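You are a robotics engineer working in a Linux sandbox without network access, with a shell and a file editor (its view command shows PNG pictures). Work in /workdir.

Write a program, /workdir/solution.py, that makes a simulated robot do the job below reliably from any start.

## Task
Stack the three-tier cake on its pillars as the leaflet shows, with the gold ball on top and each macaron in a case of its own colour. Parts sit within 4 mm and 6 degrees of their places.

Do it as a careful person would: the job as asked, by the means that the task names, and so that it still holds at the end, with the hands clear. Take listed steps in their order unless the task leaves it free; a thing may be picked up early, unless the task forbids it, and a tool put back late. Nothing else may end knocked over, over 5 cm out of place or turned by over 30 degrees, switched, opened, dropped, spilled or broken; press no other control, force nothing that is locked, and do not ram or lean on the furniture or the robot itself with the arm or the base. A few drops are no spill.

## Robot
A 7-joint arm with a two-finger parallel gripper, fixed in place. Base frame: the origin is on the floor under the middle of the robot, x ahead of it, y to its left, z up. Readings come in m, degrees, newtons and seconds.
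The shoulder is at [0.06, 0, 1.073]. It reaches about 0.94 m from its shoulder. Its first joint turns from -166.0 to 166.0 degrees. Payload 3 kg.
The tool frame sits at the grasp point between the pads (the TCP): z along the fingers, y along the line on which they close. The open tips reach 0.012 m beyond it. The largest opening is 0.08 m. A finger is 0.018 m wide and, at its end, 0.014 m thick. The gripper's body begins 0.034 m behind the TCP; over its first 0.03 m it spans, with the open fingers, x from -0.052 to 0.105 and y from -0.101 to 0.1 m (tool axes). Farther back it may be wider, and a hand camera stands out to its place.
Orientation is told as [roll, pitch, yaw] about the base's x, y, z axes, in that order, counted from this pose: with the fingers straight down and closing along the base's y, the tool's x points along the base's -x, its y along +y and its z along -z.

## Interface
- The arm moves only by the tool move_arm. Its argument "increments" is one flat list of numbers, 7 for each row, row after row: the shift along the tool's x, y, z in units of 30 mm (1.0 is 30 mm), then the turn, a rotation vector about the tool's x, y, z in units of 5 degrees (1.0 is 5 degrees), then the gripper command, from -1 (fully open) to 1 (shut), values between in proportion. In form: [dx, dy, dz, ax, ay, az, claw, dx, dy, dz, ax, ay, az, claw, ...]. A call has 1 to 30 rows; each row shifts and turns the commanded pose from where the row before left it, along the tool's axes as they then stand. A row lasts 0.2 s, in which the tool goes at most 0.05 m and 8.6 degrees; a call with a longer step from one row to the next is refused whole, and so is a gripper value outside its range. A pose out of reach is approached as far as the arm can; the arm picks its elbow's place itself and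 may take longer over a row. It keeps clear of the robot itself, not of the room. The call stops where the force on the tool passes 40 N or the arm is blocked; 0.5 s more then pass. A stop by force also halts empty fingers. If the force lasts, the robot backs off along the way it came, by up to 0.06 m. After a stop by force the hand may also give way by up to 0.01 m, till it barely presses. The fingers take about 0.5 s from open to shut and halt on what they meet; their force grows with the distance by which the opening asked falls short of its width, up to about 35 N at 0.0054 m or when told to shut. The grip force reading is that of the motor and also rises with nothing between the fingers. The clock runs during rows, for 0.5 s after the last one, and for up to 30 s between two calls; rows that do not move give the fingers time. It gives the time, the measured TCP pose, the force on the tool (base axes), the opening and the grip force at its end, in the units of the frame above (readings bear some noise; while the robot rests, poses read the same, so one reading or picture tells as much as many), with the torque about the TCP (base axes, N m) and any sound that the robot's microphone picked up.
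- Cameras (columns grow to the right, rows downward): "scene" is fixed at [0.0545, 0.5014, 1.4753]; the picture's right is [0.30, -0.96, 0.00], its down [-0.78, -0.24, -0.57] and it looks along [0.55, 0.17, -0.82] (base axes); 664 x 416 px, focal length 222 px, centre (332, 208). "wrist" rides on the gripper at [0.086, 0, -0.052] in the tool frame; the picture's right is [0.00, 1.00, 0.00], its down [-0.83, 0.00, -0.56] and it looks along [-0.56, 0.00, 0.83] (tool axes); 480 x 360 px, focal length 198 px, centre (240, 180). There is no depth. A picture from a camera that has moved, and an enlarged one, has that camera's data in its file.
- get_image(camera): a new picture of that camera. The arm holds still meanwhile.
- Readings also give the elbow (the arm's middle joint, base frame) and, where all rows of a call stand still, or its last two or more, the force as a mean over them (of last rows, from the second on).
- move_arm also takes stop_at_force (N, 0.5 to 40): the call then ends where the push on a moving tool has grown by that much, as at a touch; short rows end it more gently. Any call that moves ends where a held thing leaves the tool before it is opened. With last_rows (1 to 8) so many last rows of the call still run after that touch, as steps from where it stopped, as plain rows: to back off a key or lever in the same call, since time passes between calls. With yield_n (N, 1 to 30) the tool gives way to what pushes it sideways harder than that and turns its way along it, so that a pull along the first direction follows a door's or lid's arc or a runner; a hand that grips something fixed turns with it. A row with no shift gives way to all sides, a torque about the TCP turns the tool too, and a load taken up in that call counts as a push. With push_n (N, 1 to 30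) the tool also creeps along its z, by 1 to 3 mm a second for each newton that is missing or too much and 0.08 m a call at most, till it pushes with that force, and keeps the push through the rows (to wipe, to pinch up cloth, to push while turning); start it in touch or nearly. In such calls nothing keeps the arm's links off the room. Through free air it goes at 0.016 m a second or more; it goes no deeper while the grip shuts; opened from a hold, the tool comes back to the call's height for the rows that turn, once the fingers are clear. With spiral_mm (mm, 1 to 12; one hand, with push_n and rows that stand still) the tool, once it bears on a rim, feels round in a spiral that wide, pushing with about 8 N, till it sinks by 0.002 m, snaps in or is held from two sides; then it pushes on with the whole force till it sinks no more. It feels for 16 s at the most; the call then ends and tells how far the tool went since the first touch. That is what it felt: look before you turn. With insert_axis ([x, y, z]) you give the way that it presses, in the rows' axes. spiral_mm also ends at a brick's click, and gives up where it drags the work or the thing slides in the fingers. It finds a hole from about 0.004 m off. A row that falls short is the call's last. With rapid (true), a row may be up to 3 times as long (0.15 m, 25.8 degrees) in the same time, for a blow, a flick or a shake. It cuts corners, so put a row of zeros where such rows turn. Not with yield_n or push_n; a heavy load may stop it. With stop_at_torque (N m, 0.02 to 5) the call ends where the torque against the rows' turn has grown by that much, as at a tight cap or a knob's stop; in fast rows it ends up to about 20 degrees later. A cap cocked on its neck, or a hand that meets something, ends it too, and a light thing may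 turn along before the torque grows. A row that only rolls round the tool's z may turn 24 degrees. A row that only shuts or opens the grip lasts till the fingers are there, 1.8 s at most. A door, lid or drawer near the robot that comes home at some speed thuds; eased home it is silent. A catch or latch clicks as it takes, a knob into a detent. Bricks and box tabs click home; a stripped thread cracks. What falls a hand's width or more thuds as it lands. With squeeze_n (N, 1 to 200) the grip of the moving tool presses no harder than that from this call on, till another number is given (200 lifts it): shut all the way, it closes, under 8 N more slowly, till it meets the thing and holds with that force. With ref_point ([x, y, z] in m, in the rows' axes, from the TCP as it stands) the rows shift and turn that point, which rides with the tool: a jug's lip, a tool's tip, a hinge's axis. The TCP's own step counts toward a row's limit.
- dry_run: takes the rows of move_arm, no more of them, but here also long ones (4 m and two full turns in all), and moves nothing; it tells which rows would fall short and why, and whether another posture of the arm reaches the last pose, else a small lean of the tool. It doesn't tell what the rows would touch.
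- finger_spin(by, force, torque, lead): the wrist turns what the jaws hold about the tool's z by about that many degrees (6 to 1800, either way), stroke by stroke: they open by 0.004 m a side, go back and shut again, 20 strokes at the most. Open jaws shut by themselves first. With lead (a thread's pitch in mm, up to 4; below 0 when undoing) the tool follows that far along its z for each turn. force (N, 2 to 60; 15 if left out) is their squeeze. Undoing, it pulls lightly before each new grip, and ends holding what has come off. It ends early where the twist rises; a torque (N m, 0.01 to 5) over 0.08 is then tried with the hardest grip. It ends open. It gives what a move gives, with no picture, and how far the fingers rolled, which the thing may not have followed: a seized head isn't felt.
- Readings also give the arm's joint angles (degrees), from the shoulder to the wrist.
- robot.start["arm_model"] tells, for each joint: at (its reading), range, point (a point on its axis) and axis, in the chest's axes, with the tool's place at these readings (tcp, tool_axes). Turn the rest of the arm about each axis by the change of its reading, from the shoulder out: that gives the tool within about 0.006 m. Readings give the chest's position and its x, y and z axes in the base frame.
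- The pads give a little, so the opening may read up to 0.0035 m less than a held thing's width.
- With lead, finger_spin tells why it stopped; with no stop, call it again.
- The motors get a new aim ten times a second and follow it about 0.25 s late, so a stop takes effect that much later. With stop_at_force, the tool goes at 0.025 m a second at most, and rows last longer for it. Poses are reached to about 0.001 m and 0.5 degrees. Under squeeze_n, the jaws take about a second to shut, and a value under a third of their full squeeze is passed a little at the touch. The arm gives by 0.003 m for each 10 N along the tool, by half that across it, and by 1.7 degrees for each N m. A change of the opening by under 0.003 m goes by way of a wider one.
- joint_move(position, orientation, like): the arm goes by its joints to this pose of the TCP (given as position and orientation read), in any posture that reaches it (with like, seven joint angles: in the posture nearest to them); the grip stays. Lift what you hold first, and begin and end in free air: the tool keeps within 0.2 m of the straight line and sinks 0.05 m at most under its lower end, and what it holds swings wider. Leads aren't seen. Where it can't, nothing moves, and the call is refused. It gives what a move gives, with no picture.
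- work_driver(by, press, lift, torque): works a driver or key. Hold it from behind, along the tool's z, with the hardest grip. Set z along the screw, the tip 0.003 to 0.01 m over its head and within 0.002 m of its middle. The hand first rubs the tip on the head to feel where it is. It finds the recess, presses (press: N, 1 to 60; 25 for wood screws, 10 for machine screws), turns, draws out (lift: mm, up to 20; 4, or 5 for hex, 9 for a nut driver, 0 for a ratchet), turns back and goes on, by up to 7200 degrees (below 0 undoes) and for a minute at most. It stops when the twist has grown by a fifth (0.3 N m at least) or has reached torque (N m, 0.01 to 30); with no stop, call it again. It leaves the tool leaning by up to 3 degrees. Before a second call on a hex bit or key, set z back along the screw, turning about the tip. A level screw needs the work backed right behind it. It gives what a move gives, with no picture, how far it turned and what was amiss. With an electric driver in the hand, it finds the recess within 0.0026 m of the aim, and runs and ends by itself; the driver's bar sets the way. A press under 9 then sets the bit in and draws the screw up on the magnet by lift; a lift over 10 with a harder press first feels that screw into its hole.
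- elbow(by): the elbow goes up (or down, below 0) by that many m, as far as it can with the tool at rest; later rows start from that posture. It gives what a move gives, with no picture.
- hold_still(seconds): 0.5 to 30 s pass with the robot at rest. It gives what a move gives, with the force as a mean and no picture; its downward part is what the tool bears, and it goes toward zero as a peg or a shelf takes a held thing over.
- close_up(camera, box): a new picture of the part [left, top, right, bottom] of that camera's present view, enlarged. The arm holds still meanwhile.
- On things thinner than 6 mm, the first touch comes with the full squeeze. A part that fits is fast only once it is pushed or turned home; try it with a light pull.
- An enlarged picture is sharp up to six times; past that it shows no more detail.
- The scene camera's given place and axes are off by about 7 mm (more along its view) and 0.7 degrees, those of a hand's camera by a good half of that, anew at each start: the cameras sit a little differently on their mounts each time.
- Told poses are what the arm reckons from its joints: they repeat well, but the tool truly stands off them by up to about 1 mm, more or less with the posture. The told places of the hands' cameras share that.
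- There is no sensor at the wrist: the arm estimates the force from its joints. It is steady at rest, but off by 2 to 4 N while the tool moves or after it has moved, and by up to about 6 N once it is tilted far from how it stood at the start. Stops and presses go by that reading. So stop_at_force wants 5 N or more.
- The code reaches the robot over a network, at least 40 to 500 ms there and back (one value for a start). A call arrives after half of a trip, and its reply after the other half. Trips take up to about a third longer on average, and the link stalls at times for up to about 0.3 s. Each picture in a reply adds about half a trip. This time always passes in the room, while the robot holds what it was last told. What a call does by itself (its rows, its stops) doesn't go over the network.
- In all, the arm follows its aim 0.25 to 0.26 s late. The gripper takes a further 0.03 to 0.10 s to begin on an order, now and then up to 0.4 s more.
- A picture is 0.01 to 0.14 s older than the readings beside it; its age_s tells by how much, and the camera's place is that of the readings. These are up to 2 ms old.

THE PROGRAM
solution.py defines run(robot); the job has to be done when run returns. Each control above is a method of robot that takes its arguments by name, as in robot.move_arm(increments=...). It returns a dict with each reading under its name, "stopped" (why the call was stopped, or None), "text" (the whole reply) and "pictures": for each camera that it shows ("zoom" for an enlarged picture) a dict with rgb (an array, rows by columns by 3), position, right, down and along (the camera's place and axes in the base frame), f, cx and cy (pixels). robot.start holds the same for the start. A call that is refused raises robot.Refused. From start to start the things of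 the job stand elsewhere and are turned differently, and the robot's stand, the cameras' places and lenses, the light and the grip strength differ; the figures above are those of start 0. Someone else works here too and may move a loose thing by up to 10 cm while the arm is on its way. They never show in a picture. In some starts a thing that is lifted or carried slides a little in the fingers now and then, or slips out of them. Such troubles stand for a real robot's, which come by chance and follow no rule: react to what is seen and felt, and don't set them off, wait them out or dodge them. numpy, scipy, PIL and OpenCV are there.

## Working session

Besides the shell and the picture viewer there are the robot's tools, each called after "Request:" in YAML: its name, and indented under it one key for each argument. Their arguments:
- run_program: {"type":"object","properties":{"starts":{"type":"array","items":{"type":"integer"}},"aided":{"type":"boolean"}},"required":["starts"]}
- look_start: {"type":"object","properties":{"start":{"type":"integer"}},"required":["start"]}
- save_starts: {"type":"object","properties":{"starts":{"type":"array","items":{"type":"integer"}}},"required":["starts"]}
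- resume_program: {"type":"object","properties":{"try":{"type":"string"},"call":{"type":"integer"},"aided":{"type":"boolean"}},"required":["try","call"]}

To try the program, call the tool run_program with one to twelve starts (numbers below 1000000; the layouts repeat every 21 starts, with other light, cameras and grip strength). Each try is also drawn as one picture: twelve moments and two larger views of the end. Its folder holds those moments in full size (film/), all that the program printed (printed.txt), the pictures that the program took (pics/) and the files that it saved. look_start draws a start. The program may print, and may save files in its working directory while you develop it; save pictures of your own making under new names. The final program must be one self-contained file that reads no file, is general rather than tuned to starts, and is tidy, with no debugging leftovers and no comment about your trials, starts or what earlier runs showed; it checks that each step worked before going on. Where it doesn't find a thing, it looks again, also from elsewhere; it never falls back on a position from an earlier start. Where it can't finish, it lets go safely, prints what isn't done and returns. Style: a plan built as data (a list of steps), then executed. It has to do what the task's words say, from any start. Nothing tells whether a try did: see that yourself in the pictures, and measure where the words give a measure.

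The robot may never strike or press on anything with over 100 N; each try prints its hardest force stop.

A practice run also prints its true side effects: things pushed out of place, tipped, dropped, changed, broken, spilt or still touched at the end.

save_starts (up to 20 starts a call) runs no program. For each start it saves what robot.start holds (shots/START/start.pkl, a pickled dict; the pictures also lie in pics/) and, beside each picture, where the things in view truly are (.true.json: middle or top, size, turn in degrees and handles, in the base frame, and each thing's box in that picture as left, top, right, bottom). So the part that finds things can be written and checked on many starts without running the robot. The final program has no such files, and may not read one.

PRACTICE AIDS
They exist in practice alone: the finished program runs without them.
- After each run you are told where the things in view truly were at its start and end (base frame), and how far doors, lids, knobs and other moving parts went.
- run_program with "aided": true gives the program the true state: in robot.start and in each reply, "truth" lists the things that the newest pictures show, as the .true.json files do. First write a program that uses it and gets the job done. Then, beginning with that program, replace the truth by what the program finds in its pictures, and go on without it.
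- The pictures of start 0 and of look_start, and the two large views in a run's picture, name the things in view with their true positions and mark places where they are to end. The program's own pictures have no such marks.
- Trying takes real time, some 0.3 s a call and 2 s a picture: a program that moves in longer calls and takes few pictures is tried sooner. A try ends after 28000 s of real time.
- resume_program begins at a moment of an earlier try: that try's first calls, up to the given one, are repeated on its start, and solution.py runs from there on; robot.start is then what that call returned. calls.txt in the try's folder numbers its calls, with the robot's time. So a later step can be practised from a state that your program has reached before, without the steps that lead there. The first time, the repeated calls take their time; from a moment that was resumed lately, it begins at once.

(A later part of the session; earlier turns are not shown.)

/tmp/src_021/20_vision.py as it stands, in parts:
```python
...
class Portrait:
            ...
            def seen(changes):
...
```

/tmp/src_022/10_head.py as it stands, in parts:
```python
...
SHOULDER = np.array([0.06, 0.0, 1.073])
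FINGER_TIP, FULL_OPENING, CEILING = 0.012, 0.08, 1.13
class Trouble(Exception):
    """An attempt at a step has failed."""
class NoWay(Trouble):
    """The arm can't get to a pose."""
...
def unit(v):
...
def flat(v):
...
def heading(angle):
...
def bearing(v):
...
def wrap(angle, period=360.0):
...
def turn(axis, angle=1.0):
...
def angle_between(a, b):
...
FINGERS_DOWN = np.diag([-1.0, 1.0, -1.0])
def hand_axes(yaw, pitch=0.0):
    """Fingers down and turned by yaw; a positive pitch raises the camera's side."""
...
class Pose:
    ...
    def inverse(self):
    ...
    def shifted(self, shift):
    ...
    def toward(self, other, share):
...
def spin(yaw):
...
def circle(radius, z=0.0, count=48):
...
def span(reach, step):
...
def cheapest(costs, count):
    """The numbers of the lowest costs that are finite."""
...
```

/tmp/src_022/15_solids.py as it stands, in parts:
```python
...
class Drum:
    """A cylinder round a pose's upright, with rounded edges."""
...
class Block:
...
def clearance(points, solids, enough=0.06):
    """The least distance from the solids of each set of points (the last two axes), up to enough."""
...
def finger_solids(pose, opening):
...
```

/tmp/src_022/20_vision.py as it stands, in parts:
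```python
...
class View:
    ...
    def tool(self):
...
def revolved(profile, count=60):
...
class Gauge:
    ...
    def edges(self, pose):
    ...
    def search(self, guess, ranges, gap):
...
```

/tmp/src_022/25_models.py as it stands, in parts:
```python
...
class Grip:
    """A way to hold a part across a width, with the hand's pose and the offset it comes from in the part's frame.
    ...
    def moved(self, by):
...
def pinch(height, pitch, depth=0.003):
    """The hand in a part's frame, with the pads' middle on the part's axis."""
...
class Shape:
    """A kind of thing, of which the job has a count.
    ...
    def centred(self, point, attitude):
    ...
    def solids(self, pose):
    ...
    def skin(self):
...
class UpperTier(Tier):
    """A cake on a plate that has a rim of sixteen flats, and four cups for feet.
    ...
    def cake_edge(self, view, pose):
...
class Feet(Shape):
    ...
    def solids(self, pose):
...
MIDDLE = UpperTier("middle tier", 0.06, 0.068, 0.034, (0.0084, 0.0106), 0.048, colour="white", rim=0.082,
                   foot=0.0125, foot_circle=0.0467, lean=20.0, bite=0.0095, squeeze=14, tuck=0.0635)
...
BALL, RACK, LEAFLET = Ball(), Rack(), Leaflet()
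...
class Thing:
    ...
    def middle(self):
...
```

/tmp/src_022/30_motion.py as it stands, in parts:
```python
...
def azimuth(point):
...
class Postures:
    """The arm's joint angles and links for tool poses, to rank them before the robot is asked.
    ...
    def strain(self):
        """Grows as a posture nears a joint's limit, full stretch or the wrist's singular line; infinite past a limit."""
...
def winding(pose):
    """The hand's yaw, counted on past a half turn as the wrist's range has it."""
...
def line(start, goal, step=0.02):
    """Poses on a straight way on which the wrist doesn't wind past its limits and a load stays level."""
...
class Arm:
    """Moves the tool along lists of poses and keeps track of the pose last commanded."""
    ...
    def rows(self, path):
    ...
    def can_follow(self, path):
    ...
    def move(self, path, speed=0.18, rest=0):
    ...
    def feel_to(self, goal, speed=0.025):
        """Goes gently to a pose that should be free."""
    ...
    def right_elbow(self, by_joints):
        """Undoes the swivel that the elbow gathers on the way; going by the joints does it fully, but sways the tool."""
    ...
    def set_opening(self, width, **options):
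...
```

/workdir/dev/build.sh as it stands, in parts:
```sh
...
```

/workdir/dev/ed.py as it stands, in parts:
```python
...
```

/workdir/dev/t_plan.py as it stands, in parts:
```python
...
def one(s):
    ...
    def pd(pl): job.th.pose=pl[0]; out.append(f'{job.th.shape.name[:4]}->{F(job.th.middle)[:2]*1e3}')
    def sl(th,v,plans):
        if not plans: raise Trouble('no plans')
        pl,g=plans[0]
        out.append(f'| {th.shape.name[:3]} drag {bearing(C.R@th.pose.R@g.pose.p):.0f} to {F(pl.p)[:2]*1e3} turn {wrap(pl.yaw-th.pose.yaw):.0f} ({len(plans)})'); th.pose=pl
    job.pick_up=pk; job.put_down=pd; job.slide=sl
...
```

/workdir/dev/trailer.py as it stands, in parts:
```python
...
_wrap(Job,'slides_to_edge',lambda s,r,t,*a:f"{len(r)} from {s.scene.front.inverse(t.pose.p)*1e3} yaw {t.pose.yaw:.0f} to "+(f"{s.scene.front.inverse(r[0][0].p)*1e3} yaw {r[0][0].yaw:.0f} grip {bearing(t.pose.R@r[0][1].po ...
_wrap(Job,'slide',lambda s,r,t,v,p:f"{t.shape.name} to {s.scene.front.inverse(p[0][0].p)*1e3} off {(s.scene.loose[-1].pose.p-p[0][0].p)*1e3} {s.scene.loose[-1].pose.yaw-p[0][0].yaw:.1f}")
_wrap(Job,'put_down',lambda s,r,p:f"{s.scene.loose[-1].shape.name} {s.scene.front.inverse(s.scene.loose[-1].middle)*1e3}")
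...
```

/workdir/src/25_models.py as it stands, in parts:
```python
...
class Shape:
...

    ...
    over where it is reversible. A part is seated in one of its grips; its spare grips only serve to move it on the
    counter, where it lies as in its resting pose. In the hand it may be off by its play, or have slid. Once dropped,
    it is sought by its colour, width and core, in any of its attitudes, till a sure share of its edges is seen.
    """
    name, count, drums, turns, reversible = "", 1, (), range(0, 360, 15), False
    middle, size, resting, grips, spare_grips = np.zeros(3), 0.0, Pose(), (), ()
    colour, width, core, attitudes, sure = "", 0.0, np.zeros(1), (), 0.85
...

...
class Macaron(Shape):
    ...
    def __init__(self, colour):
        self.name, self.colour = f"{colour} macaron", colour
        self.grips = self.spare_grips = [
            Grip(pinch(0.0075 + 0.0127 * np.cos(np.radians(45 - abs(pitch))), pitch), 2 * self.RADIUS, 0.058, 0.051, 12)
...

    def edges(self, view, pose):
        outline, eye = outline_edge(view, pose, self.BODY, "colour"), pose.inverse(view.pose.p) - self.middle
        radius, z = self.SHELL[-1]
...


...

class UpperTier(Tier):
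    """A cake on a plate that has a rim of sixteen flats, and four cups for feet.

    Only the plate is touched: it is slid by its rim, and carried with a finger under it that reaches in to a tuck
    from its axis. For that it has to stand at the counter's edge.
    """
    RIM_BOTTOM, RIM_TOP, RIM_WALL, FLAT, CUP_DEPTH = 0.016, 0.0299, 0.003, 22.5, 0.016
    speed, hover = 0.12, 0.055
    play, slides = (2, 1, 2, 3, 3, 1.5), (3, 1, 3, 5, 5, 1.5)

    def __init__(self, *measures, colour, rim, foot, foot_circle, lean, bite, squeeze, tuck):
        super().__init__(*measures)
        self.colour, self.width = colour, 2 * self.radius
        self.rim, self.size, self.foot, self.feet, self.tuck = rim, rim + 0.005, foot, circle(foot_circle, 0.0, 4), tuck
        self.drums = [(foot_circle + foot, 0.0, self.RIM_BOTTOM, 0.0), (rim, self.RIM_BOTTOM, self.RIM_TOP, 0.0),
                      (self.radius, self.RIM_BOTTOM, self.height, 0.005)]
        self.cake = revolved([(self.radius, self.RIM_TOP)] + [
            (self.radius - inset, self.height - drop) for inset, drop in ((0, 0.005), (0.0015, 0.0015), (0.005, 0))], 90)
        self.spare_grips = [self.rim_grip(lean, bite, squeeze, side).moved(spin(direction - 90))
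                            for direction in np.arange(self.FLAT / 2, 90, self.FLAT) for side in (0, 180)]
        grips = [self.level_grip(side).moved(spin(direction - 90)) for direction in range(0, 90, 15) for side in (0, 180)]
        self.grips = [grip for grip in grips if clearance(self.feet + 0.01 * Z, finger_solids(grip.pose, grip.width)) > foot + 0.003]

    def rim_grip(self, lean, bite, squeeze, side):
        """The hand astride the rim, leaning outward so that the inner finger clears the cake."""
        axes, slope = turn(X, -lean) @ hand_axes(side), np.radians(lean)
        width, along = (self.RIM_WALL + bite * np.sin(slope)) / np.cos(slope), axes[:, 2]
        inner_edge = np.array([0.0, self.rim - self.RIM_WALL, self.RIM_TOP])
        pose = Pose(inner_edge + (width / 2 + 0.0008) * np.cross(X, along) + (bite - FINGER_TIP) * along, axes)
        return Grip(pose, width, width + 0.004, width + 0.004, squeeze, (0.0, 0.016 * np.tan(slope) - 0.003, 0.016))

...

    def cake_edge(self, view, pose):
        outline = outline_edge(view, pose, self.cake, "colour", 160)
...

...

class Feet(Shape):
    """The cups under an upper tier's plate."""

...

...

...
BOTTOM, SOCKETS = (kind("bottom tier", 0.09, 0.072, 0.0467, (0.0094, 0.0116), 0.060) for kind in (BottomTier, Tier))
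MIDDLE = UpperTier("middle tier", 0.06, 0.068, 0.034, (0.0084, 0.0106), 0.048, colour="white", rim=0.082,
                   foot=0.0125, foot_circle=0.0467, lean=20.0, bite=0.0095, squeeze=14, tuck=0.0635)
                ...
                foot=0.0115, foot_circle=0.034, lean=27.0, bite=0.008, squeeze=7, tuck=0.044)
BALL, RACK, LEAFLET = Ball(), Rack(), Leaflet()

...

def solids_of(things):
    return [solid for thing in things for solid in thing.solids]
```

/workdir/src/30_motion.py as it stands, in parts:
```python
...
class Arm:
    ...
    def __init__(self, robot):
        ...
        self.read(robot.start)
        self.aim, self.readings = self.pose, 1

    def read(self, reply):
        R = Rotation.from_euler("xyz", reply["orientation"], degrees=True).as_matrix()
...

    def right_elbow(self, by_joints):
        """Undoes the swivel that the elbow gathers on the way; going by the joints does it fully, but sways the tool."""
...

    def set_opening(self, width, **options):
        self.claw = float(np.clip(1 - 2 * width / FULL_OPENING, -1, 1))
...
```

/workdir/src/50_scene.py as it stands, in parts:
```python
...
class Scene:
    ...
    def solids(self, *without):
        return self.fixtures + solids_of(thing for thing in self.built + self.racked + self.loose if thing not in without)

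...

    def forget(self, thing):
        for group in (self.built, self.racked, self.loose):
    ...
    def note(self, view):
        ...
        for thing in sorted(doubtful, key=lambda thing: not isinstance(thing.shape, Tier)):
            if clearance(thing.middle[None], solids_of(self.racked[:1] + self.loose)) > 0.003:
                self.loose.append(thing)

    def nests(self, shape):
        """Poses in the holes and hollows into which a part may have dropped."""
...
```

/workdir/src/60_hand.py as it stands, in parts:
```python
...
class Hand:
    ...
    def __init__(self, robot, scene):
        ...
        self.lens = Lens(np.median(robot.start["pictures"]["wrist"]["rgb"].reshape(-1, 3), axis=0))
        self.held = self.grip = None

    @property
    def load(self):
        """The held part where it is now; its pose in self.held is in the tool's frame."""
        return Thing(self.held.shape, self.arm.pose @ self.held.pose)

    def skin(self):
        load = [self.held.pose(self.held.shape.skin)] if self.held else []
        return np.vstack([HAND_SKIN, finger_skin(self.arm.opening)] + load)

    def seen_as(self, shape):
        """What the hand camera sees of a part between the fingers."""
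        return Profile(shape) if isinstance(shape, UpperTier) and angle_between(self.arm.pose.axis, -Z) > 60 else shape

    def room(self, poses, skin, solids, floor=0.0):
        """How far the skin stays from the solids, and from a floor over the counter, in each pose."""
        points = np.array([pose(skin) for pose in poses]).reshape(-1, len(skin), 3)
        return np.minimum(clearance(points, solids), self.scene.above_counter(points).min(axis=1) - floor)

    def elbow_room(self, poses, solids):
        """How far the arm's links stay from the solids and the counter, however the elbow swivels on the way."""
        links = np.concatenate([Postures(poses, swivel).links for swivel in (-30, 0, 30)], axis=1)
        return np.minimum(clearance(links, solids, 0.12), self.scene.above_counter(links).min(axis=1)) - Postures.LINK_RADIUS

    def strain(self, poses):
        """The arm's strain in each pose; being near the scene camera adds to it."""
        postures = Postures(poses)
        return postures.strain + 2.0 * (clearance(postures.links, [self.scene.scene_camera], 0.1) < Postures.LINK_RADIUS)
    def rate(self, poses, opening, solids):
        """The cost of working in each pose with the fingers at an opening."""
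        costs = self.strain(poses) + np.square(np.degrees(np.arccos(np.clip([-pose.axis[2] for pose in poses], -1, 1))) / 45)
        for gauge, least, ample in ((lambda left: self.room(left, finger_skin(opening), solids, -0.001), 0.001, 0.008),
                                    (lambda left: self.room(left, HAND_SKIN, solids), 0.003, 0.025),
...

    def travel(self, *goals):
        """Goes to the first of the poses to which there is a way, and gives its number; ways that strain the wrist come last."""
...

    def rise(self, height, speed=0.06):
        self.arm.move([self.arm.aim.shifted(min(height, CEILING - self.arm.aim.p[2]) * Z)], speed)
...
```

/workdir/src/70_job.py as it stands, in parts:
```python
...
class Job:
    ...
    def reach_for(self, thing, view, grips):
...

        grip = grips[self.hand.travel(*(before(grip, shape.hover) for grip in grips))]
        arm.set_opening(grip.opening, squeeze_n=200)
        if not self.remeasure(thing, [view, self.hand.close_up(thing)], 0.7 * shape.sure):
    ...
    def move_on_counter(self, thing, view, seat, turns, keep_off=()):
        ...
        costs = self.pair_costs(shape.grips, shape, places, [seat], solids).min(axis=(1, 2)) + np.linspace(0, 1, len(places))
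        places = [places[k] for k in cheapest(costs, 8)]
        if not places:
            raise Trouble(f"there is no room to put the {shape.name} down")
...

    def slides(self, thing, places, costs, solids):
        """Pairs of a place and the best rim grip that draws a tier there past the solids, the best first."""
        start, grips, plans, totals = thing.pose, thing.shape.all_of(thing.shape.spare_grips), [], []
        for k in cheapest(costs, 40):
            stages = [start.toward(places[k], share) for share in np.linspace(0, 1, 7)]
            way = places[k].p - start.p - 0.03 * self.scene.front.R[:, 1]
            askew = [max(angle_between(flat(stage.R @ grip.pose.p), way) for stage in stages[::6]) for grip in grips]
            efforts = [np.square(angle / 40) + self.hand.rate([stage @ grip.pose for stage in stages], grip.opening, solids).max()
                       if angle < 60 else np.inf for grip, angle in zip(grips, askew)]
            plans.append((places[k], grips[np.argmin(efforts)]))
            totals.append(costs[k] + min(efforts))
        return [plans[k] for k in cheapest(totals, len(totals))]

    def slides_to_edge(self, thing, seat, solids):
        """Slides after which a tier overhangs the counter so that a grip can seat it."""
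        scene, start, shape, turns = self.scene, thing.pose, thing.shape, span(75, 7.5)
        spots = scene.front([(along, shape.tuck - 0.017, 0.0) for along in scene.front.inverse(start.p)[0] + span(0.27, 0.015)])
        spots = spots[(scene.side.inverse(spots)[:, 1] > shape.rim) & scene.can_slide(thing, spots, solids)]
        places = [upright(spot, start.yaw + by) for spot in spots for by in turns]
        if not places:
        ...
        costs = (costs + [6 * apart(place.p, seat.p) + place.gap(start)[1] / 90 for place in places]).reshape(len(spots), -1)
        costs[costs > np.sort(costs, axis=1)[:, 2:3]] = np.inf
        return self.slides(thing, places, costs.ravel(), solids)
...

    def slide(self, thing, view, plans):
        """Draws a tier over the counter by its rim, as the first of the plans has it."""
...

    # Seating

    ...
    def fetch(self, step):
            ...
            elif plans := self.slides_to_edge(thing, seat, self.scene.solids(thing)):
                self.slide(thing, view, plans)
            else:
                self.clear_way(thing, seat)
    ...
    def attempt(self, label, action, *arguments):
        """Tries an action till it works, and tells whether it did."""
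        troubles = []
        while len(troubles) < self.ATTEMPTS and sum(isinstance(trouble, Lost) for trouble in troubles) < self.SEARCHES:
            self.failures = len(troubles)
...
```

```bash
cd /workdir; cat > /tmp/e1.py <<'E'
exec(open('/workdir/dev/ed.py').read())
# ---- shapes
between('25','class UpperTier(Tier):','    def cake_edge(','''class UpperTier(Tier):
    """A cake on a plate that has a rim of sixteen flats, and four cups for feet.

    Only the plate is touched. It is carried with a finger under it that reaches in to a tuck from its axis, or as near
    to that as the feet allow. For that it is first slid to the counter's edge, and may be turned by one of its twists.
    """
    RIM_BOTTOM, RIM_TOP, RIM_WALL, FLAT, CUP_DEPTH = 0.016, 0.0299, 0.003, 22.5, 0.016
    speed, hover, twists = 0.12, 0.055, (0.0,)
    play, slides = (2, 1, 2, 3, 3, 1.5), (3, 1, 3, 5, 5, 1.5)

    def __init__(self, *measures, colour, rim, foot, foot_circle, tuck):
        super().__init__(*measures)
        self.colour, self.width = colour, 2 * self.radius
        self.rim, self.size, self.foot, self.feet, self.tuck = rim, rim + 0.005, foot, circle(foot_circle, 0.0, 4), tuck
        self.drums = [(foot_circle + foot, 0.0, self.RIM_BOTTOM, 0.0), (rim, self.RIM_BOTTOM, self.RIM_TOP, 0.0),
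                      (self.radius, self.RIM_BOTTOM, self.height, 0.005)]
        self.cake = revolved([(self.radius, self.RIM_TOP)] + [
            (self.radius - inset, self.height - drop) for inset, drop in ((0, 0.005), (0.0015, 0.0015), (0.005, 0))], 90)
        self.grips = [self.level_grip(direction, side) for direction in range(0, 90, 15) for side in (0, 180)]

    def level_grip(self, direction, side):
        """The hand level, one finger under the plate and one on its rim."""
        axes = turn(Z, direction - 90) @ turn(X, -90) @ hand_axes(side)
        for short in np.arange(0.0, 0.006, 0.0005):
            pose = Pose((self.tuck + short + FINGER_TIP) * heading(direction) + (self.RIM_BOTTOM + self.RIM_TOP) / 2 * Z, axes)
            if clearance(self.feet + 0.01 * Z, finger_solids(pose, self.RIM_TOP - self.RIM_BOTTOM)) > self.foot + 0.0028:
                break
        return Grip(pose, self.RIM_TOP - self.RIM_BOTTOM, 0.023, 0.022, 200, 0.03 * heading(direction), 500 * short)

''')
sub('25','''class Feet(Shape):''','''class DrawnTier(UpperTier):
    """An upper tier that is heavy enough to stay level while it is drawn along by its rim."""
    LEAN, BITE, twists = 20.0, 0.0095, span(75, 7.5)

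    @cached_property
    def spare_grips(self):
        return [self.rim_grip(side).moved(spin(direction - 90)) for direction in np.arange(self.FLAT / 2, 360, self.FLAT) for side in (0, 180)]

    def rim_grip(self, side):
        """The hand astride the rim, leaning outward so that the inner finger clears the cake."""
        axes, slope = turn(X, -self.LEAN) @ hand_axes(side), np.radians(self.LEAN)
        width, along = (self.RIM_WALL + self.BITE * np.sin(slope)) / np.cos(slope), axes[:, 2]
        inner_edge = np.array([0.0, self.rim - self.RIM_WALL, self.RIM_TOP])
        pose = Pose(inner_edge + (width / 2 + 0.0008) * np.cross(X, along) + (self.BITE - FINGER_TIP) * along, axes)
        return Grip(pose, width, width + 0.004, width + 0.004, 14, (0.0, 0.016 * np.tan(slope) - 0.003, 0.016))

    def sliding_grips(self, start, place, outward):
        """The rim grips on the leading side; on a short way that is the side toward the counter's edge."""
        way = place.p - start.p + 0.03 * outward
        askew = [max(angle_between(flat(end.R @ grip.pose.p), way) for end in (start, place)) for grip in self.spare_grips]
        return [replace(grip, risk=np.square(angle / 40)) for grip, angle in zip(self.spare_grips, askew) if angle < 60]


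class PushedTier(UpperTier):
    """A light upper tier, which would tip in a rim grip and is pushed instead."""
    SPREAD, TOUCH_HEIGHT = 0.05, 0.0215

    def sliding_grips(self, start, place, outward):
        """The open fingers behind the rim, with the corners of their tips against it."""
        way, grips = unit(flat(start.inverse(place.p))), []
        touch = self.TOUCH_HEIGHT * Z - np.sqrt(self.rim ** 2 - (self.SPREAD / 2) ** 2) * way
        for side, pitch, risk in ((0, 0, 0.0), (0, -15, 0.0), (180, 25, 0.5), (180, 35, 0.5)):
            axes = hand_axes(bearing(way) + side, pitch)
            corner = axes @ [0.009 if side else -0.009, 0.0, FINGER_TIP]
            grips.append(Grip(Pose(touch - corner, axes), self.SPREAD, self.SPREAD, self.SPREAD, 0, -0.008 * way, risk))
        return grips


class Feet(Shape):''')
between('25','MIDDLE = UpperTier(','BALL, RACK, LEAFLET','''MIDDLE = DrawnTier("middle tier", 0.06, 0.068, 0.034, (0.0084, 0.0106), 0.048,
                   colour="white", rim=0.082, foot=0.0125, foot_circle=0.0467, tuck=0.0635)
TOP = PushedTier("top tier", 0.037, 0.060, 0.0, (0.0044, 0.0066), 0.040,
                 colour="blue", rim=0.058, foot=0.0115, foot_circle=0.034, tuck=0.044)
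''')
sub('25','''    counter, where it lies as in its resting pose. In the hand it may be off by its play, or have slid. Once dropped,
    it is sought by its colour, width and core, in any of its attitudes, till a sure share of its edges is seen.''',
'''    counter, where it is let go in one of its tips and then lies as in its resting pose. In the hand it may be off by
    its play, or have slid. Once dropped, it is sought by its colour, width and core, in any of its attitudes, till a
    sure share of its edges is seen.''')
sub('25','''    middle, size, resting, grips, spare_grips = np.zeros(3), 0.0, Pose(), (), ()''','''    middle, size, resting, tips, grips, spare_grips = np.zeros(3), 0.0, Pose(), [Pose()], (), ()''')
between('25','''        self.grips = self.spare_grips = [''','    def edges(self, view, pose):\n        outline, eye','''        self.grips = [Grip(pinch(0.0075 + 0.0127 * np.cos(np.radians(45 - abs(pitch))), pitch), self.width, 0.058, 0.051, 12)
                      for pitch in range(-50, 51, 10)]
        self.spare_grips = self.grips + [Grip(pinch(self.HEIGHT / 2 + lift, pitch, 0.006), self.width, 0.05, 0.049, 12, risk=1.0)
                                         for pitch in range(-90, 91, 15) for lift in (0.0, 0.005)]
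        self.tips = [Pose(), self.centred(0.02 * Z, turn(Y, 35))]

''')
sub('25','''def solids_of(things):''','''STAND = [Block(Pose(), (-0.22, -0.13, 0.0), (0.16, 0.23, 0.745)), Drum(Pose([-0.17, 0.18, 0.0]), 0.025, 0.0, 1.5)]


def solids_of(things):''')
# ---- arm
sub('30','''        self.aim, self.readings = self.pose, 1

    def read(''','''        self.home, self.aim, self.readings = self.pose, self.pose, 1

    def read(''')
between('30','    def right_elbow(','    def set_opening(','''    @property
    def askew(self):
        """Whether the elbow has swivelled or the wrist has flipped on the way."""
        return abs(self.joints[2]) > 20 or self.joints[3] < 28 or abs(self.joints[4] - Postures([self.aim]).angles[0, 4]) > 70

    def pose_at(self, joints):
        pose, model, chest = self.home, self.robot.start["arm_model"], self.robot.start["chest position"]
        for point, axis, change in list(zip(model["point"], model["axis"], joints - model["at"]))[::-1]:
            pose = pose.turned(turn(axis, change), np.add(chest, point))
        return pose

    def go_by_joints(self, goal, like):
        """Tells whether the robot went to the pose."""
        orientation = Rotation.from_matrix(goal.R @ FINGERS_DOWN).as_euler("xyz", degrees=True)
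        try:
            self.read(self.robot.joint_move(position=goal.p.tolist(), orientation=orientation.tolist(), like=like.tolist()))
        except self.robot.Refused:
            return False
        self.aim, self.readings = self.pose, 1
        return True

    def raise_elbow(self):
        with suppress(self.robot.Refused):
            self.read(self.robot.elbow(by=0.3))

''')
# ---- scene
sub('50','''        return self.fixtures + solids_of(thing for thing in self.built + self.racked + self.loose if thing not in without)''',
'''        return STAND + self.fixtures + solids_of(thing for thing in self.built + self.racked + self.loose if thing not in without)''')
sub('50','''    def forget(self, thing):''','''    def used_up(self, shape):
        return sum(thing.shape is shape for thing in self.built) >= shape.count

    def forget(self, thing):''')
sub('50','''            if clearance(thing.middle[None], solids_of(self.racked[:1] + self.loose)) > 0.003:
                self.loose.append(thing)
''','''            if clearance(thing.middle[None], solids_of(self.racked[:1] + self.loose)) > 0.003:
                self.loose.append(thing)
        self.loose = [thing for thing in self.loose if not self.used_up(thing.shape)]
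''')
# ---- hand
sub('60','''        self.held = self.grip = None
''','''        self.held = self.grip = None
        self.barred = []
''')
sub('60','''        """The cost of working in each pose with the fingers at an opening."""
        costs = self.strain(poses) + np.square(np.degrees(np.arccos(np.clip([-pose.axis[2] for pose in poses], -1, 1))) / 45)
''','''        """The cost of working in each pose with the fingers at an opening; poses to which no way was found are barred."""
        places, axes = np.array([pose.p for pose in poses]), np.array([pose.R for pose in poses])
        costs = self.strain(poses) + np.square(np.degrees(np.arccos(np.clip(-axes[:, 2, 2], -1, 1))) / 45)
        for pose in self.barred:
            costs[(np.linalg.norm(places - pose.p, axis=1) < 0.025) & (np.linalg.norm(axes - pose.R, axis=(1, 2)) < 0.3)] = np.inf
''')
between('60','    def travel(self','    def rise(self','''    def ways(self, goals):
        """The numbers of the goals with ways to them that the arm can follow; ways that strain the wrist come last."""
        for easy, margins in ((True, (0.02, 0.008)), (False, (0.012,))):
            for (number, goal), margin in itertools.product(enumerate(goals), margins):
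                for path in self.routes(goal, margin):
                    postures = Postures(path)
                    if postures.bent and np.isfinite(postures.strain).all() == easy and self.arm.can_follow(path):
                        yield number, path

    def travel(self, *goals):
        """Goes to the first of the poses to which there is a way, and gives its number."""
        found = next(self.ways(goals), None) or (self.unbend() and next(self.ways(goals), None))
        if not found:
            raise NoWay("there is no clear way to the next pose")
        self.arm.move(found[1], self.held.shape.speed if self.held else Shape.speed, rest=2)
        self.settle()
        return found[0]

    def swing_to(self, goal):
        """Goes by the joints to a pose in the plain posture, if the hand sweeps through free air; tells whether it did."""
        like = Postures([goal]).angles[0]
        sweep = [self.arm.pose_at(joints) for joints in np.linspace(self.arm.joints, like, 25)]
        room = self.room(sweep, self.skin(), self.scene.solids())
        return room.min() > min(0.04, max(room[0] - 0.002, 0.015)) and self.arm.go_by_joints(goal, like)

    def unbend(self):
        """Takes the wrist out of a backward bend, from which straight ways run into its limits; tells whether it did."""
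        here = self.arm.aim
        goals = [Pose(here.p + up * Z + out * heading(azimuth(here.p)), hand_axes(winding(here) + yaw))
                 for up, out, yaw in itertools.product((0.06, 0.14, 0.24), (0.0, -0.08, 0.08), (0, -40, 40))]
        return self.arm.joints[5] < 15 and any(
            self.swing_to(goal) for goal, cost in zip(goals, self.viewing_costs(goals)) if cost < 1.0)

    def settle(self):
        """Brings the arm back to its plain posture; going by the joints does it fully, but sways the tool."""
        if self.arm.askew and (self.held or not self.swing_to(self.arm.aim)):
            self.arm.raise_elbow()

''')
# ---- job
sub('70','''        grip = grips[self.hand.travel(*(before(grip, shape.hover) for grip in grips))]
''','''        if not grips:
            raise Trouble("the fingers have no room round it")
        try:
            grip = grips[self.hand.travel(*(before(grip, shape.hover) for grip in grips))]
        except NoWay:
            self.hand.barred += [thing.pose @ grip.pose for grip in grips]
            raise
''')
sub('70','''        places = [places[k] for k in cheapest(costs, 8)]
        if not places:''','''        places = [places[k] @ tip for k in cheapest(costs, 8) for tip in shape.tips]
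        if not places:''')
between('70','    def slides(self, thing','    def slides_to_edge(','''    def slides(self, thing, places, costs, solids):
        """Pairs of a place and the best grip that slides a tier there past the solids, the best first."""
        plans, totals = [], []
        for k in cheapest(costs, 60):
            stages = [thing.pose.toward(places[k], share) for share in np.linspace(0, 1, 7)]
            for grip in thing.shape.sliding_grips(thing.pose, places[k], -self.scene.front.R[:, 1]):
                hands = [thing.pose @ grip.pose.shifted(grip.lead_in)] + [stage @ grip.pose for stage in stages]
                plans.append((places[k], grip))
                totals.append(costs[k] + grip.risk + self.hand.rate(hands, grip.opening, solids).max())
        return [plans[k] for k in cheapest(totals, len(totals))]

''')
sub('70','''        scene, start, shape, turns = self.scene, thing.pose, thing.shape, span(75, 7.5)
''','''        scene, start, shape = self.scene, thing.pose, thing.shape
''')
sub('70','for spot in spots for by in turns]','for spot in spots for by in shape.twists]')
sub('70','''        costs[costs > np.sort(costs, axis=1)[:, 2:3]] = np.inf''','''        costs[costs > np.sort(costs, axis=1)[:, :3][:, -1:]] = np.inf''')
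between('70','    def slide(self, thing, view, plans):','    # Seating','''    def slide(self, thing, view, place, grip):
        """Slides a tier over the counter to a place."""
        (self.push if isinstance(thing.shape, PushedTier) else self.draw)(thing, view, place, grip)

    def push(self, thing, view, place, grip):
        self.reach_for(thing, view, [grip])
        thing.pose, goal = place, place @ grip.pose
        self.arm.feel_to(goal)
        self.arm.move([goal.shifted(place.R @ grip.lead_in)], 0.03)
        self.hand.rise(thing.shape.hover, 0.1)
        self.arm.set_opening(FULL_OPENING)

    def draw(self, thing, view, place, grip):
        self.grasp(thing, view, [grip])
        for stage in (thing.pose.toward(place, 0.7), place):
            hand = (stage @ self.hand.held.pose.inverse).p
            turned = turn(Z, stage.yaw - self.hand.load.pose.yaw) @ self.arm.aim.R
            self.arm.move([Pose([*hand[:2], self.arm.aim.p[2]], turned)], 0.05, rest=2)
            self.measure_held()
        self.scene.loose.append(self.let_go())

    def lanes(self, thing, seat):
        """For each of some slides to the counter's edge past the fixed things, the solids that the tier and the hand sweep."""
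        lanes = {}
        for place, grip in self.slides_to_edge(thing, seat, self.scene.solids(*self.scene.loose)):
            stages = [thing.pose.toward(place, share) for share in np.linspace(0, 1, 12)]
            hands = [Block(stage @ grip.pose, (-0.025, -0.1, -0.09), (0.025, 0.1, -0.03)) for stage in stages]
            lanes.setdefault(tuple(place.p), solids_of(Thing(thing.shape, stage) for stage in stages) + hands)
        return list(lanes.values())

    def clear_way(self, thing, seat):
        """Moves the loose part that is most in a tier's way to the counter's edge."""
        others, lanes = [other for other in self.scene.loose if other is not thing], self.lanes(thing, seat)
        if others and lanes:
            other, view = self.locate(min(others, key=lambda other: clearance(other.pose(other.shape.skin), lanes[0], 1.0)).shape)
            if not isinstance(other.shape, Tier):
                return self.move_on_counter(other, view, seat.shifted(0.1 * Z), [other.pose.yaw], lanes[0])
            for margin, lane in itertools.product((0.022, 0.012), lanes):
                if plans := self.slides_aside(other, lane, margin):
                    return self.slide(other, view, *plans[0])
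        raise Trouble("it has no free way to the counter's edge")

''')
sub('70','''                self.slide(thing, view, plans)
''','''                self.slide(thing, view, *plans[0])
''')
sub('70','''        troubles = []
''','''        troubles, self.hand.barred = [], []
''')
sub('dev/trailer.py','''_wrap(Job,'slide',lambda s,r,t,v,p:f"{t.shape.name} to {s.scene.front.inverse(p[0][0].p)*1e3} off {(s.scene.loose[-1].pose.p-p[0][0].p)*1e3} {s.scene.loose[-1].pose.yaw-p[0][0].yaw:.1f}")''',
'''_wrap(Job,'slide',lambda s,r,t,v,p,g:f"{t.shape.name} to {s.scene.front.inverse(p.p)*1e3} {_h(p@g.pose)} real q {s.arm.joints}")
_sw=Hand.swing_to
def _swing(s,goal):
    q=s.arm.joints; r=_sw(s,goal)
    if not r or abs(q[4]-s.arm.joints[4])>60 or q[5]<10: _log('swing',r,q.round(),'->',s.arm.joints.round(),'z',round(s.arm.aim.p[2],2))
    return r
Hand.swing_to=_swing''')
between('dev/t_plan.py','    def sl(th,v,plans):','        out.append(f\'| ','    def sl(th,v,pl,g):\n')
sub('dev/t_plan.py',"turn {wrap(pl.yaw-th.pose.yaw):.0f} ({len(plans)})","turn {wrap(pl.yaw-th.pose.yaw):.0f} lean {angle_between(g.pose.axis,-Z):.0f} q {Postures([pl@g.pose]).angles[0][4:7]}")
E
python3 /tmp/e1.py && export OMP_NUM_THREADS=1 && time python3 dev/t_plan.py
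```

```text
0 edges front -199 -45.0 side -493 (3)
   mid [-346.  268.] top [-293.   75.] | top drag -180 to [-208.   75.] turn 0 lean 25 q [-19.  54. -25.] | mid drag -115 to [-406.   46.] turn -38 lean 20 q [-18.  61.  50.] grips 2 q [  91.  -83.   94. -117.] [7s]
      top tier | top drag 22 to [-328.   27.] turn 0 lean 0 q [ -0.  21. -63.] grips 4 q [106. -82.  93.  72.] [1s]
      gold ball grips 1 q [ 123. -106.   18.  -45.] [0s]
1 edges front -198 -45.2 side -494 (3)
   mid [-256.  277.] top [-370.  110.] | top drag 157 to [-200.   40.] turn 0 lean 0 q [  -0.   26. -204.] | mid drag -144 to [-391.   47.] turn 8 lean 20 q [-24.  52.  37.] grips 2 q [  83.  -82.   95. -120.] [5s]
      top tier | top drag 90 to [-200.   27.] turn 0 lean 0 q [   0.   24. -143.] grips 2 q [119. -82.  92.  79.] [1s]
      gold ball grips 6 q [121.  -0.  27.  19.] gold->[552. 108.] grips 3 q [ 61. -15.  93. -18.] [2s]
2 edges front -199 -44.8 side -492 (3)
   mid [-263.  253.] top [-234.   68.] | top drag -180 to [-177.   68.] turn 0 lean 25 q [-15.  63. -24.] | mid drag -127 to [-383.   47.] turn 22 lean 20 q [-30.  44.  18.] grips 4 q [ 68. -85.  94.  52.] [6s]
      top tier | top drag 90 to [-177.   27.] turn 0 lean 0 q [   0.   26. -133.] grips 4 q [110. -79.  93.  74.] [1s]
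      gold ball grips 6 q [119.   4.  39.   8.] gold->[565. 148.] grips 4 q [84.  5. 84.  5.] [2s]
3 edges front -199 -45.0 side -493 (2)
   mid [-296.  257.] top [-322.   72.] | top drag 176 to [-216.   65.] turn 0 lean 25 q [-34.  40. -28.] | mid drag -92 to [-431.   46.] turn -68 lean 20 q [ -26.   43. -128.] grips 2 q [121. -86.  91.  81.] [5s]
      top tier | top drag 9 to [-456.   27.] turn 0 lean 0 q [ -0.  17. -62.] grips 4 q [115. -81.  92.  77.] [1s]
      gold ball grips 5 q [49. 43. 53. 81.] gold->[-300.  164.] grips 4 q [84.  3. 84.  3.] [2s]
4 edges front -199 -45.1 side -495 (3)
   mid [-343.  278.] top [-373.   95.] | top drag 170 to [-217.   67.] turn 0 lean 25 q [-21.  51. -25.] | mid drag -147 to [-418.   46.] turn 8 lean 20 q [-28.  43.  41.] grips 2 q [ 101.  -81.   94. -111.] [6s]
      top tier | top drag 10 to [-442.   27.] turn 0 lean 0 q [ -0.  24. -54.] grips 6 q [ 133. -134.   89.   89.] [0s]
      gold ball grips 4 q [72.  5. 91.  5.] [0s]
5 edges front -199 -44.9 side -493 (3)
   mid [-327.  264.] top [-326.   77.] | top drag 177 to [-206.   70.] turn 0 lean 25 q [-18.  55. -23.] | mid drag -138 to [-402.   46.] turn 0 lean 20 q [-23.  52.  42.] grips 2 q [ 82. -77.  98.  59.] [5s]
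      top tier | top drag 71 to [-221.   27.] turn 0 lean 0 q [   0.   19. -120.] grips 2 q [112. -69.  96.  76.] [1s]
      gold ball grips 6 q [122.  -5.  25. -36.] gold->[549. 120.] grips 3 q [66. -0. 93. -0.] [2s]
6 edges front -199 -45.1 side -494 (2)
   mid [-267.  267.] top [-363.   92.] | top drag 168 to [-200.   57.] turn 0 lean 25 q [-21.  49. -23.] | mid drag -166 to [-417.   47.] turn 8 lean 20 q [-20.  52.  51.] grips 2 q [ 105.  -84.   92. -109.] [4s]
      top tier | top drag 7 to [-440.   27.] turn 0 lean 0 q [ -0.  24. -51.] grips 6 q [ 119. -105.   87.   80.] [1s]
      gold ball grips 6 q [ 48.  31.  42. 111.] gold->[-277.  114.] grips 4 q [87.  9. 82.  9.] [2s]
7 edges front -199 -44.9 side -496 (3)
   mid [-316.  284.] top [-294.   99.] | top drag 175 to [-217.   92.] turn 0 lean 25 q [-23.  51. -28.] | mid drag -165 to [-421.   46.] turn 8 lean 20 q [-20.  53.  50.] grips 2 q [ 105.  -85.   92. -109.] [4s]
      top tier | top drag 125 to [-172.   27.] turn 0 lean 15 q [  -3.   39. -185.] grips 2 q [135. -81.  90.  90.] [1s]
      gold ball grips 4 q [44. 56. 32. 98.] gold->[-277.  115.] grips 4 q [87.  9. 82.  9.] [2s]
8 edges front -198 -44.8 side -492 (2)
   mid [-337.  278.] top [-290.  104.] | top drag -175 to [-212.  111.] turn 0 lean 25 q [-22.  55. -30.] | mid drag -147 to [-397.   47.] turn 8 lean 20 q [ -22.   53. -137.] grips 2 q [ 81. -75.  99.  59.] [4s]
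      top tier | top drag 55 to [-272.   27.] turn 0 lean 0 q [   0.   21. -101.] grips 2 q [106. -72.  96.  72.] [1s]
      gold ball grips 6 q [ 58.   2.  55. -56.] gold->[563. 119.] grips 3 q [61. -1. 95. -1.] [2s]
9 edges front -199 -44.9 side -494 (2)
   mid [-307.  280.] top [-258.   64.] | top drag 149 to [-223.   43.] turn 0 lean 0 q [   0.   30. -193.] | mid drag -98 to [-412.   46.] turn -30 lean 20 q [-24.  54.  30.] grips 4 q [  81.  -89.   91. -122.] [5s]
      top tier | top drag 10 to [-313.   27.] turn 0 lean 0 q [  0.  26. -53.] grips 6 q [101. -87.  91.  69.] [1s]
      gold ball grips 6 q [113.   3.  28. -33.] gold->[515. 114.] grips 4 q [73.  4. 89.  5.] [2s]
real	1m5.247s
user	1m37.095s
sys	0m4.306s
```

```bash
cd /workdir; cat > dev/x_stand.py <<'E'

import re as _re
def _run(robot):
    arm=Arm(robot); rng=np.random.default_rng(1); out=[]
    arm.move(line(arm.aim,Pose(flat(SHOULDER)+.5*heading(90)+1.05*Z,hand_axes(90))))
    while len(out)<450:
        az,r,d,side=rng.uniform(55,135),rng.uniform(.36,.62),rng.uniform(-10,100),rng.choice([0,180])
        g=Pose(flat(SHOULDER)+r*heading(az)+.763*Z,turn(Z,d+90)@turn(X,-90)@hand_axes(side))
        P=Postures([g]); room=clearance(P.links,STAND,.3)[0]-.06
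        if not np.isfinite(P.strain[0]) or not -.05<room<.09: continue
        up=g.shifted(.2*Z); a=line(arm.aim,up); a=[a[k] for k in np.linspace(0,len(a)-1,19).round().astype(int)]
        path=a+[up.toward(g,k/10) for k in range(1,11)]
        try: t=robot.dry_run(increments=arm.rows(path))['text']
        except robot.Refused as e: t='refused'
        out.append((_p(g),P.angles[0],room,t[:160]))
    _pk.dump(out,open('stand.pkl','wb'))
E
dev/build.sh dev/trailer.py dev/x_stand.py
```

```text
2326 solution.py
```

Request:
run_program:
  starts: [0]
  aided: true

```text
start 0: the program ran to its end; ended at 36 s after 451 calls; force stops 0; side effects: none; picture: runs/023_start0/film.png
truly, at the start (base frame, m): middle tier middle [0.128, 0.736, 0.774], turned -84.0 degrees; top tier middle [0.028, 0.561, 0.77], turned -46.0 degrees; long pillar middle [0.562, 0.398, 0.801], turned 130.0 degrees; long pillar middle [0.592, 0.363, 0.801], turned 130.0 degrees; long pillar middle [0.621, 0.327, 0.801], turned 130.0 degrees; long pillar middle [0.65, 0.292, 0.801], turned 130.0 degrees; short pillar middle [0.521, 0.363, 0.792], turned 130.0 degrees; short pillar middle [0.55, 0.328, 0.792], turned 130.0 degrees; short pillar middle [0.58, 0.293, 0.792], turned 130.0 degrees; short pillar middle [0.609, 0.257, 0.792], turned 130.0 degrees; chocolate ball middle [0.614, 0.144, 0.754], turned -108.0 degrees; teal macaron middle [0.689, 0.448, 0.752], turned 0.0 degrees; yellow macaron middle [0.441, 0.227, 0.757], turned -146.0 degrees; pink macaron middle [0.554, -0.008, 0.752], turned -42.0 degrees; teal macaron middle [0.458, 0.058, 0.752], turned -159.0 degrees; yellow macaron middle [0.77, 0.293, 0.752], turned -140.0 degrees
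truly, at the end (base frame, m): middle tier middle [0.128, 0.736, 0.774], turned -84.0 degrees; top tier middle [0.028, 0.561, 0.77], turned -46.0 degrees; long pillar middle [0.562, 0.398, 0.801], turned 130.0 degrees; long pillar middle [0.592, 0.363, 0.801], turned 130.0 degrees; long pillar middle [0.621, 0.327, 0.801], turned 130.0 degrees; long pillar middle [0.65, 0.292, 0.801], turned 130.0 degrees; short pillar middle [0.521, 0.363, 0.792], turned 130.0 degrees; short pillar middle [0.55, 0.328, 0.792], turned 130.0 degrees; short pillar middle [0.58, 0.293, 0.792], turned 130.0 degrees; short pillar middle [0.609, 0.257, 0.792], turned 130.0 degrees; chocolate ball middle [0.614, 0.144, 0.754], turned -108.0 degrees; teal macaron middle [0.689, 0.448, 0.752], turned 0.0 degrees; yellow macaron middle [0.441, 0.227, 0.757], turned -146.0 degrees; pink macaron middle [0.554, -0.008, 0.752], turned -42.0 degrees; teal macaron middle [0.458, 0.058, 0.752], turned -159.0 degrees; yellow macaron middle [0.77, 0.293, 0.752], turned -140.0 degrees
```

```bash
cd /workdir; cat > /tmp/a.py <<'E'
exec(open('/workdir/dev/off.py').read())
import re,collections
D=pickle.load(open('runs/023_start0/stand.pkl','rb'))
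C=collections.Counter(); rows=[]
for g,q,room,t in D:
    m=re.search(r'\(row (\d+): ([^;(]*)',t)
    k=('ok',0) if 'fall short' not in t else (m.group(2)[:30],int(m.group(1)))
    C[(k[0],k[1]>19)]+=1
    rows.append((Pose(*g),room,k))
print(C)
for lo in np.arange(-.05,.09,.01):
    S=[k[0] for g,r,k in rows if lo<=r<lo+.01 and (k[0]=='ok' or 'body' in k[0])]
    print(round(lo,2),len(S),sum(s!='ok' for s in S))
im=np.full((800,900,3),255,np.uint8)
px=lambda p:(int(450+p[0]*1200),int(760-p[1]*1200))
cv2.rectangle(im,px((-.22,-.13)),px((.16,.23)),(0,0,0)); cv2.circle(im,px((-.17,.18)),30,(0,0,0))
for g,r,k in rows:
    if k[0]=='ok' or 'body' in k[0]:
        L=Postures([g]).links[0]; c=(0,160,0) if k[0]=='ok' else (0,0,255) if k[1]>26 else (255,0,0)
        cv2.circle(im,px(L[-1]),3,c,-1); cv2.line(im,px(L[-1]),px(L[-2]),c)
cv2.imwrite('/tmp/m.png',im)
E
python3 /tmp/a.py
```

```text
Counter({('ok', False): 286, ("the arm would meet the robot's", False): 108, ("the arm would meet the robot's", True): 43, ('joint 7 at its end ', False): 9, ('joint 5 at its end ', False): 2, ('joint 1, 4 at its end ', False): 1, ('joint 4, 5 at its end ', False): 1})
-0.05 0 0
-0.04 0 0
-0.03 0 0
-0.02 5 0
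-0.01 7 0
0.0 17 0
0.01 34 0
0.02 54 0
0.03 33 0
0.04 24 0
0.05 28 0
0.06 35 0
0.07 27 0
0.08 22 0
0.09 0 0
```

View /tmp/m.png

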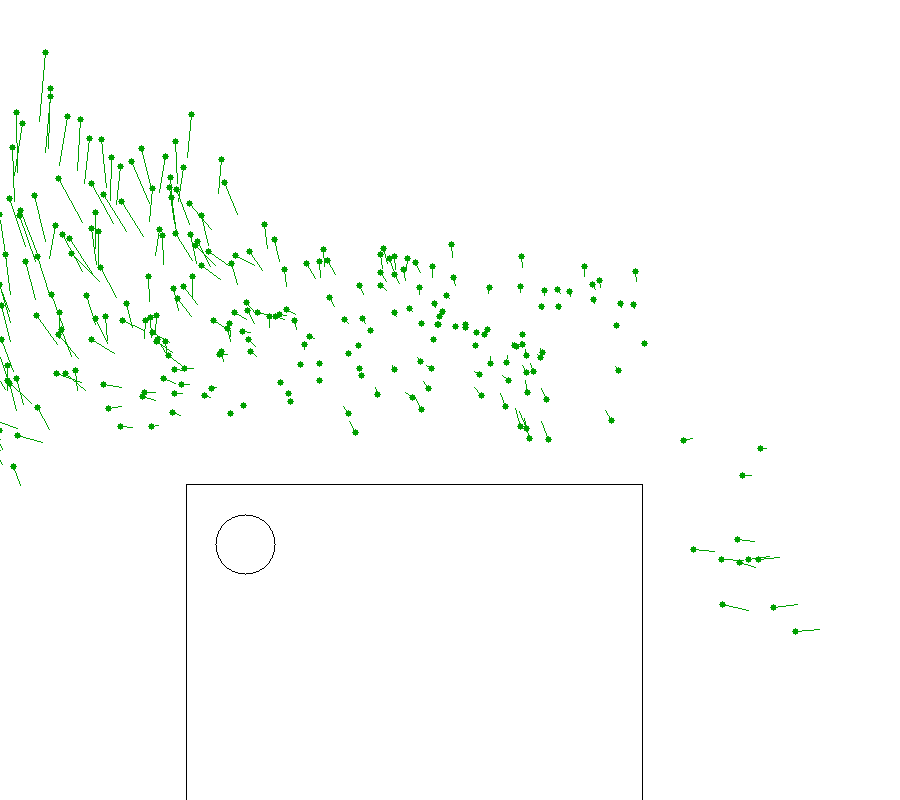

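```bash
cd /workdir; sed -i "s/'body' in k\[0\]/'meet' in k[0]/g; s/k\[1\]>26/k[1]>19/" /tmp/a.py; python3 /tmp/a.py
```

```text
Counter({('ok', False): 286, ("the arm would meet the robot's", False): 108, ("the arm would meet the robot's", True): 43, ('joint 7 at its end ', False): 9, ('joint 5 at its end ', False): 2, ('joint 1, 4 at its end ', False): 1, ('joint 4, 5 at its end ', False): 1})
-0.05 45 45
-0.04 14 14
-0.03 23 23
-0.02 19 14
-0.01 19 12
0.0 26 9
0.01 48 14
0.02 62 8
0.03 42 9
0.04 27 3
0.05 28 0
0.06 35 0
0.07 27 0
0.08 22 0
0.09 0 0
```

View /tmp/m.png

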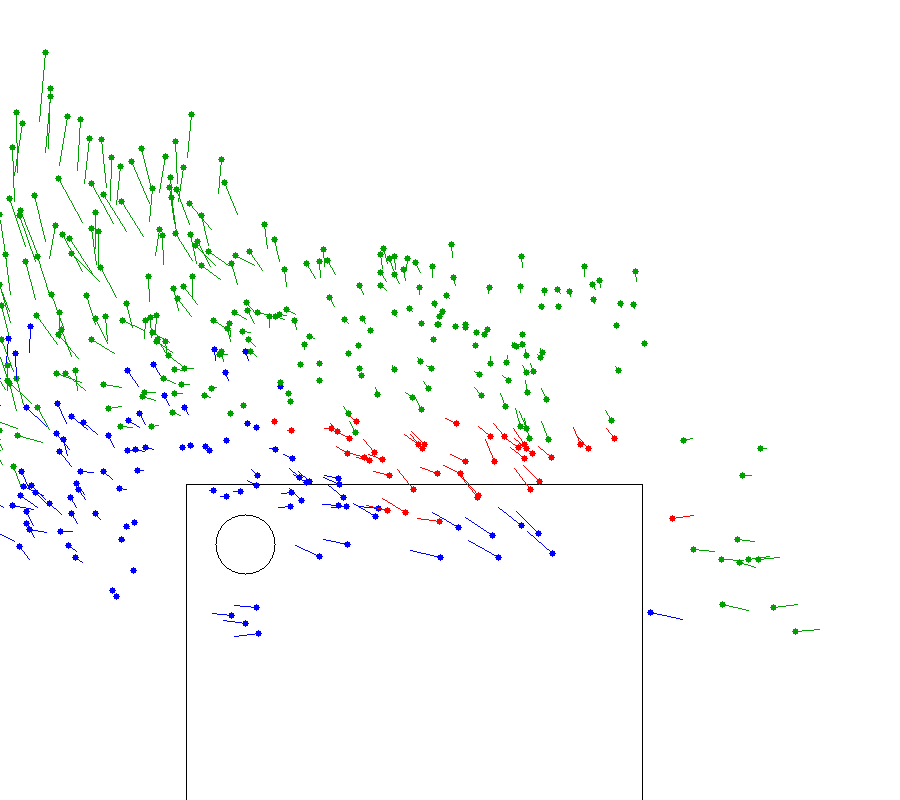

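```bash
cd /workdir; cat > dev/x_tiers.py <<'E'

def _run(robot):
    job=Job(robot); job.attempt('survey',job.survey); plan=make_plan(job.scene.cases); sc=job.scene
    def back():
        job.set_aside()
    def mid():
        job.fetch(plan[10]); _log('FETCHED'); job.set_aside()
    def top():
        job.fetch(plan[15]); _log('FETCHED'); job.set_aside()
    job.attempt('mid',mid)
    fake=Thing(MIDDLE,job.seat(plan[10])); job.seat=lambda step: fake.pose@step.seat
    job.attempt('top',top)
E
dev/build.sh dev/trailer.py dev/x_tiers.py
```

```text
2322 solution.py
```

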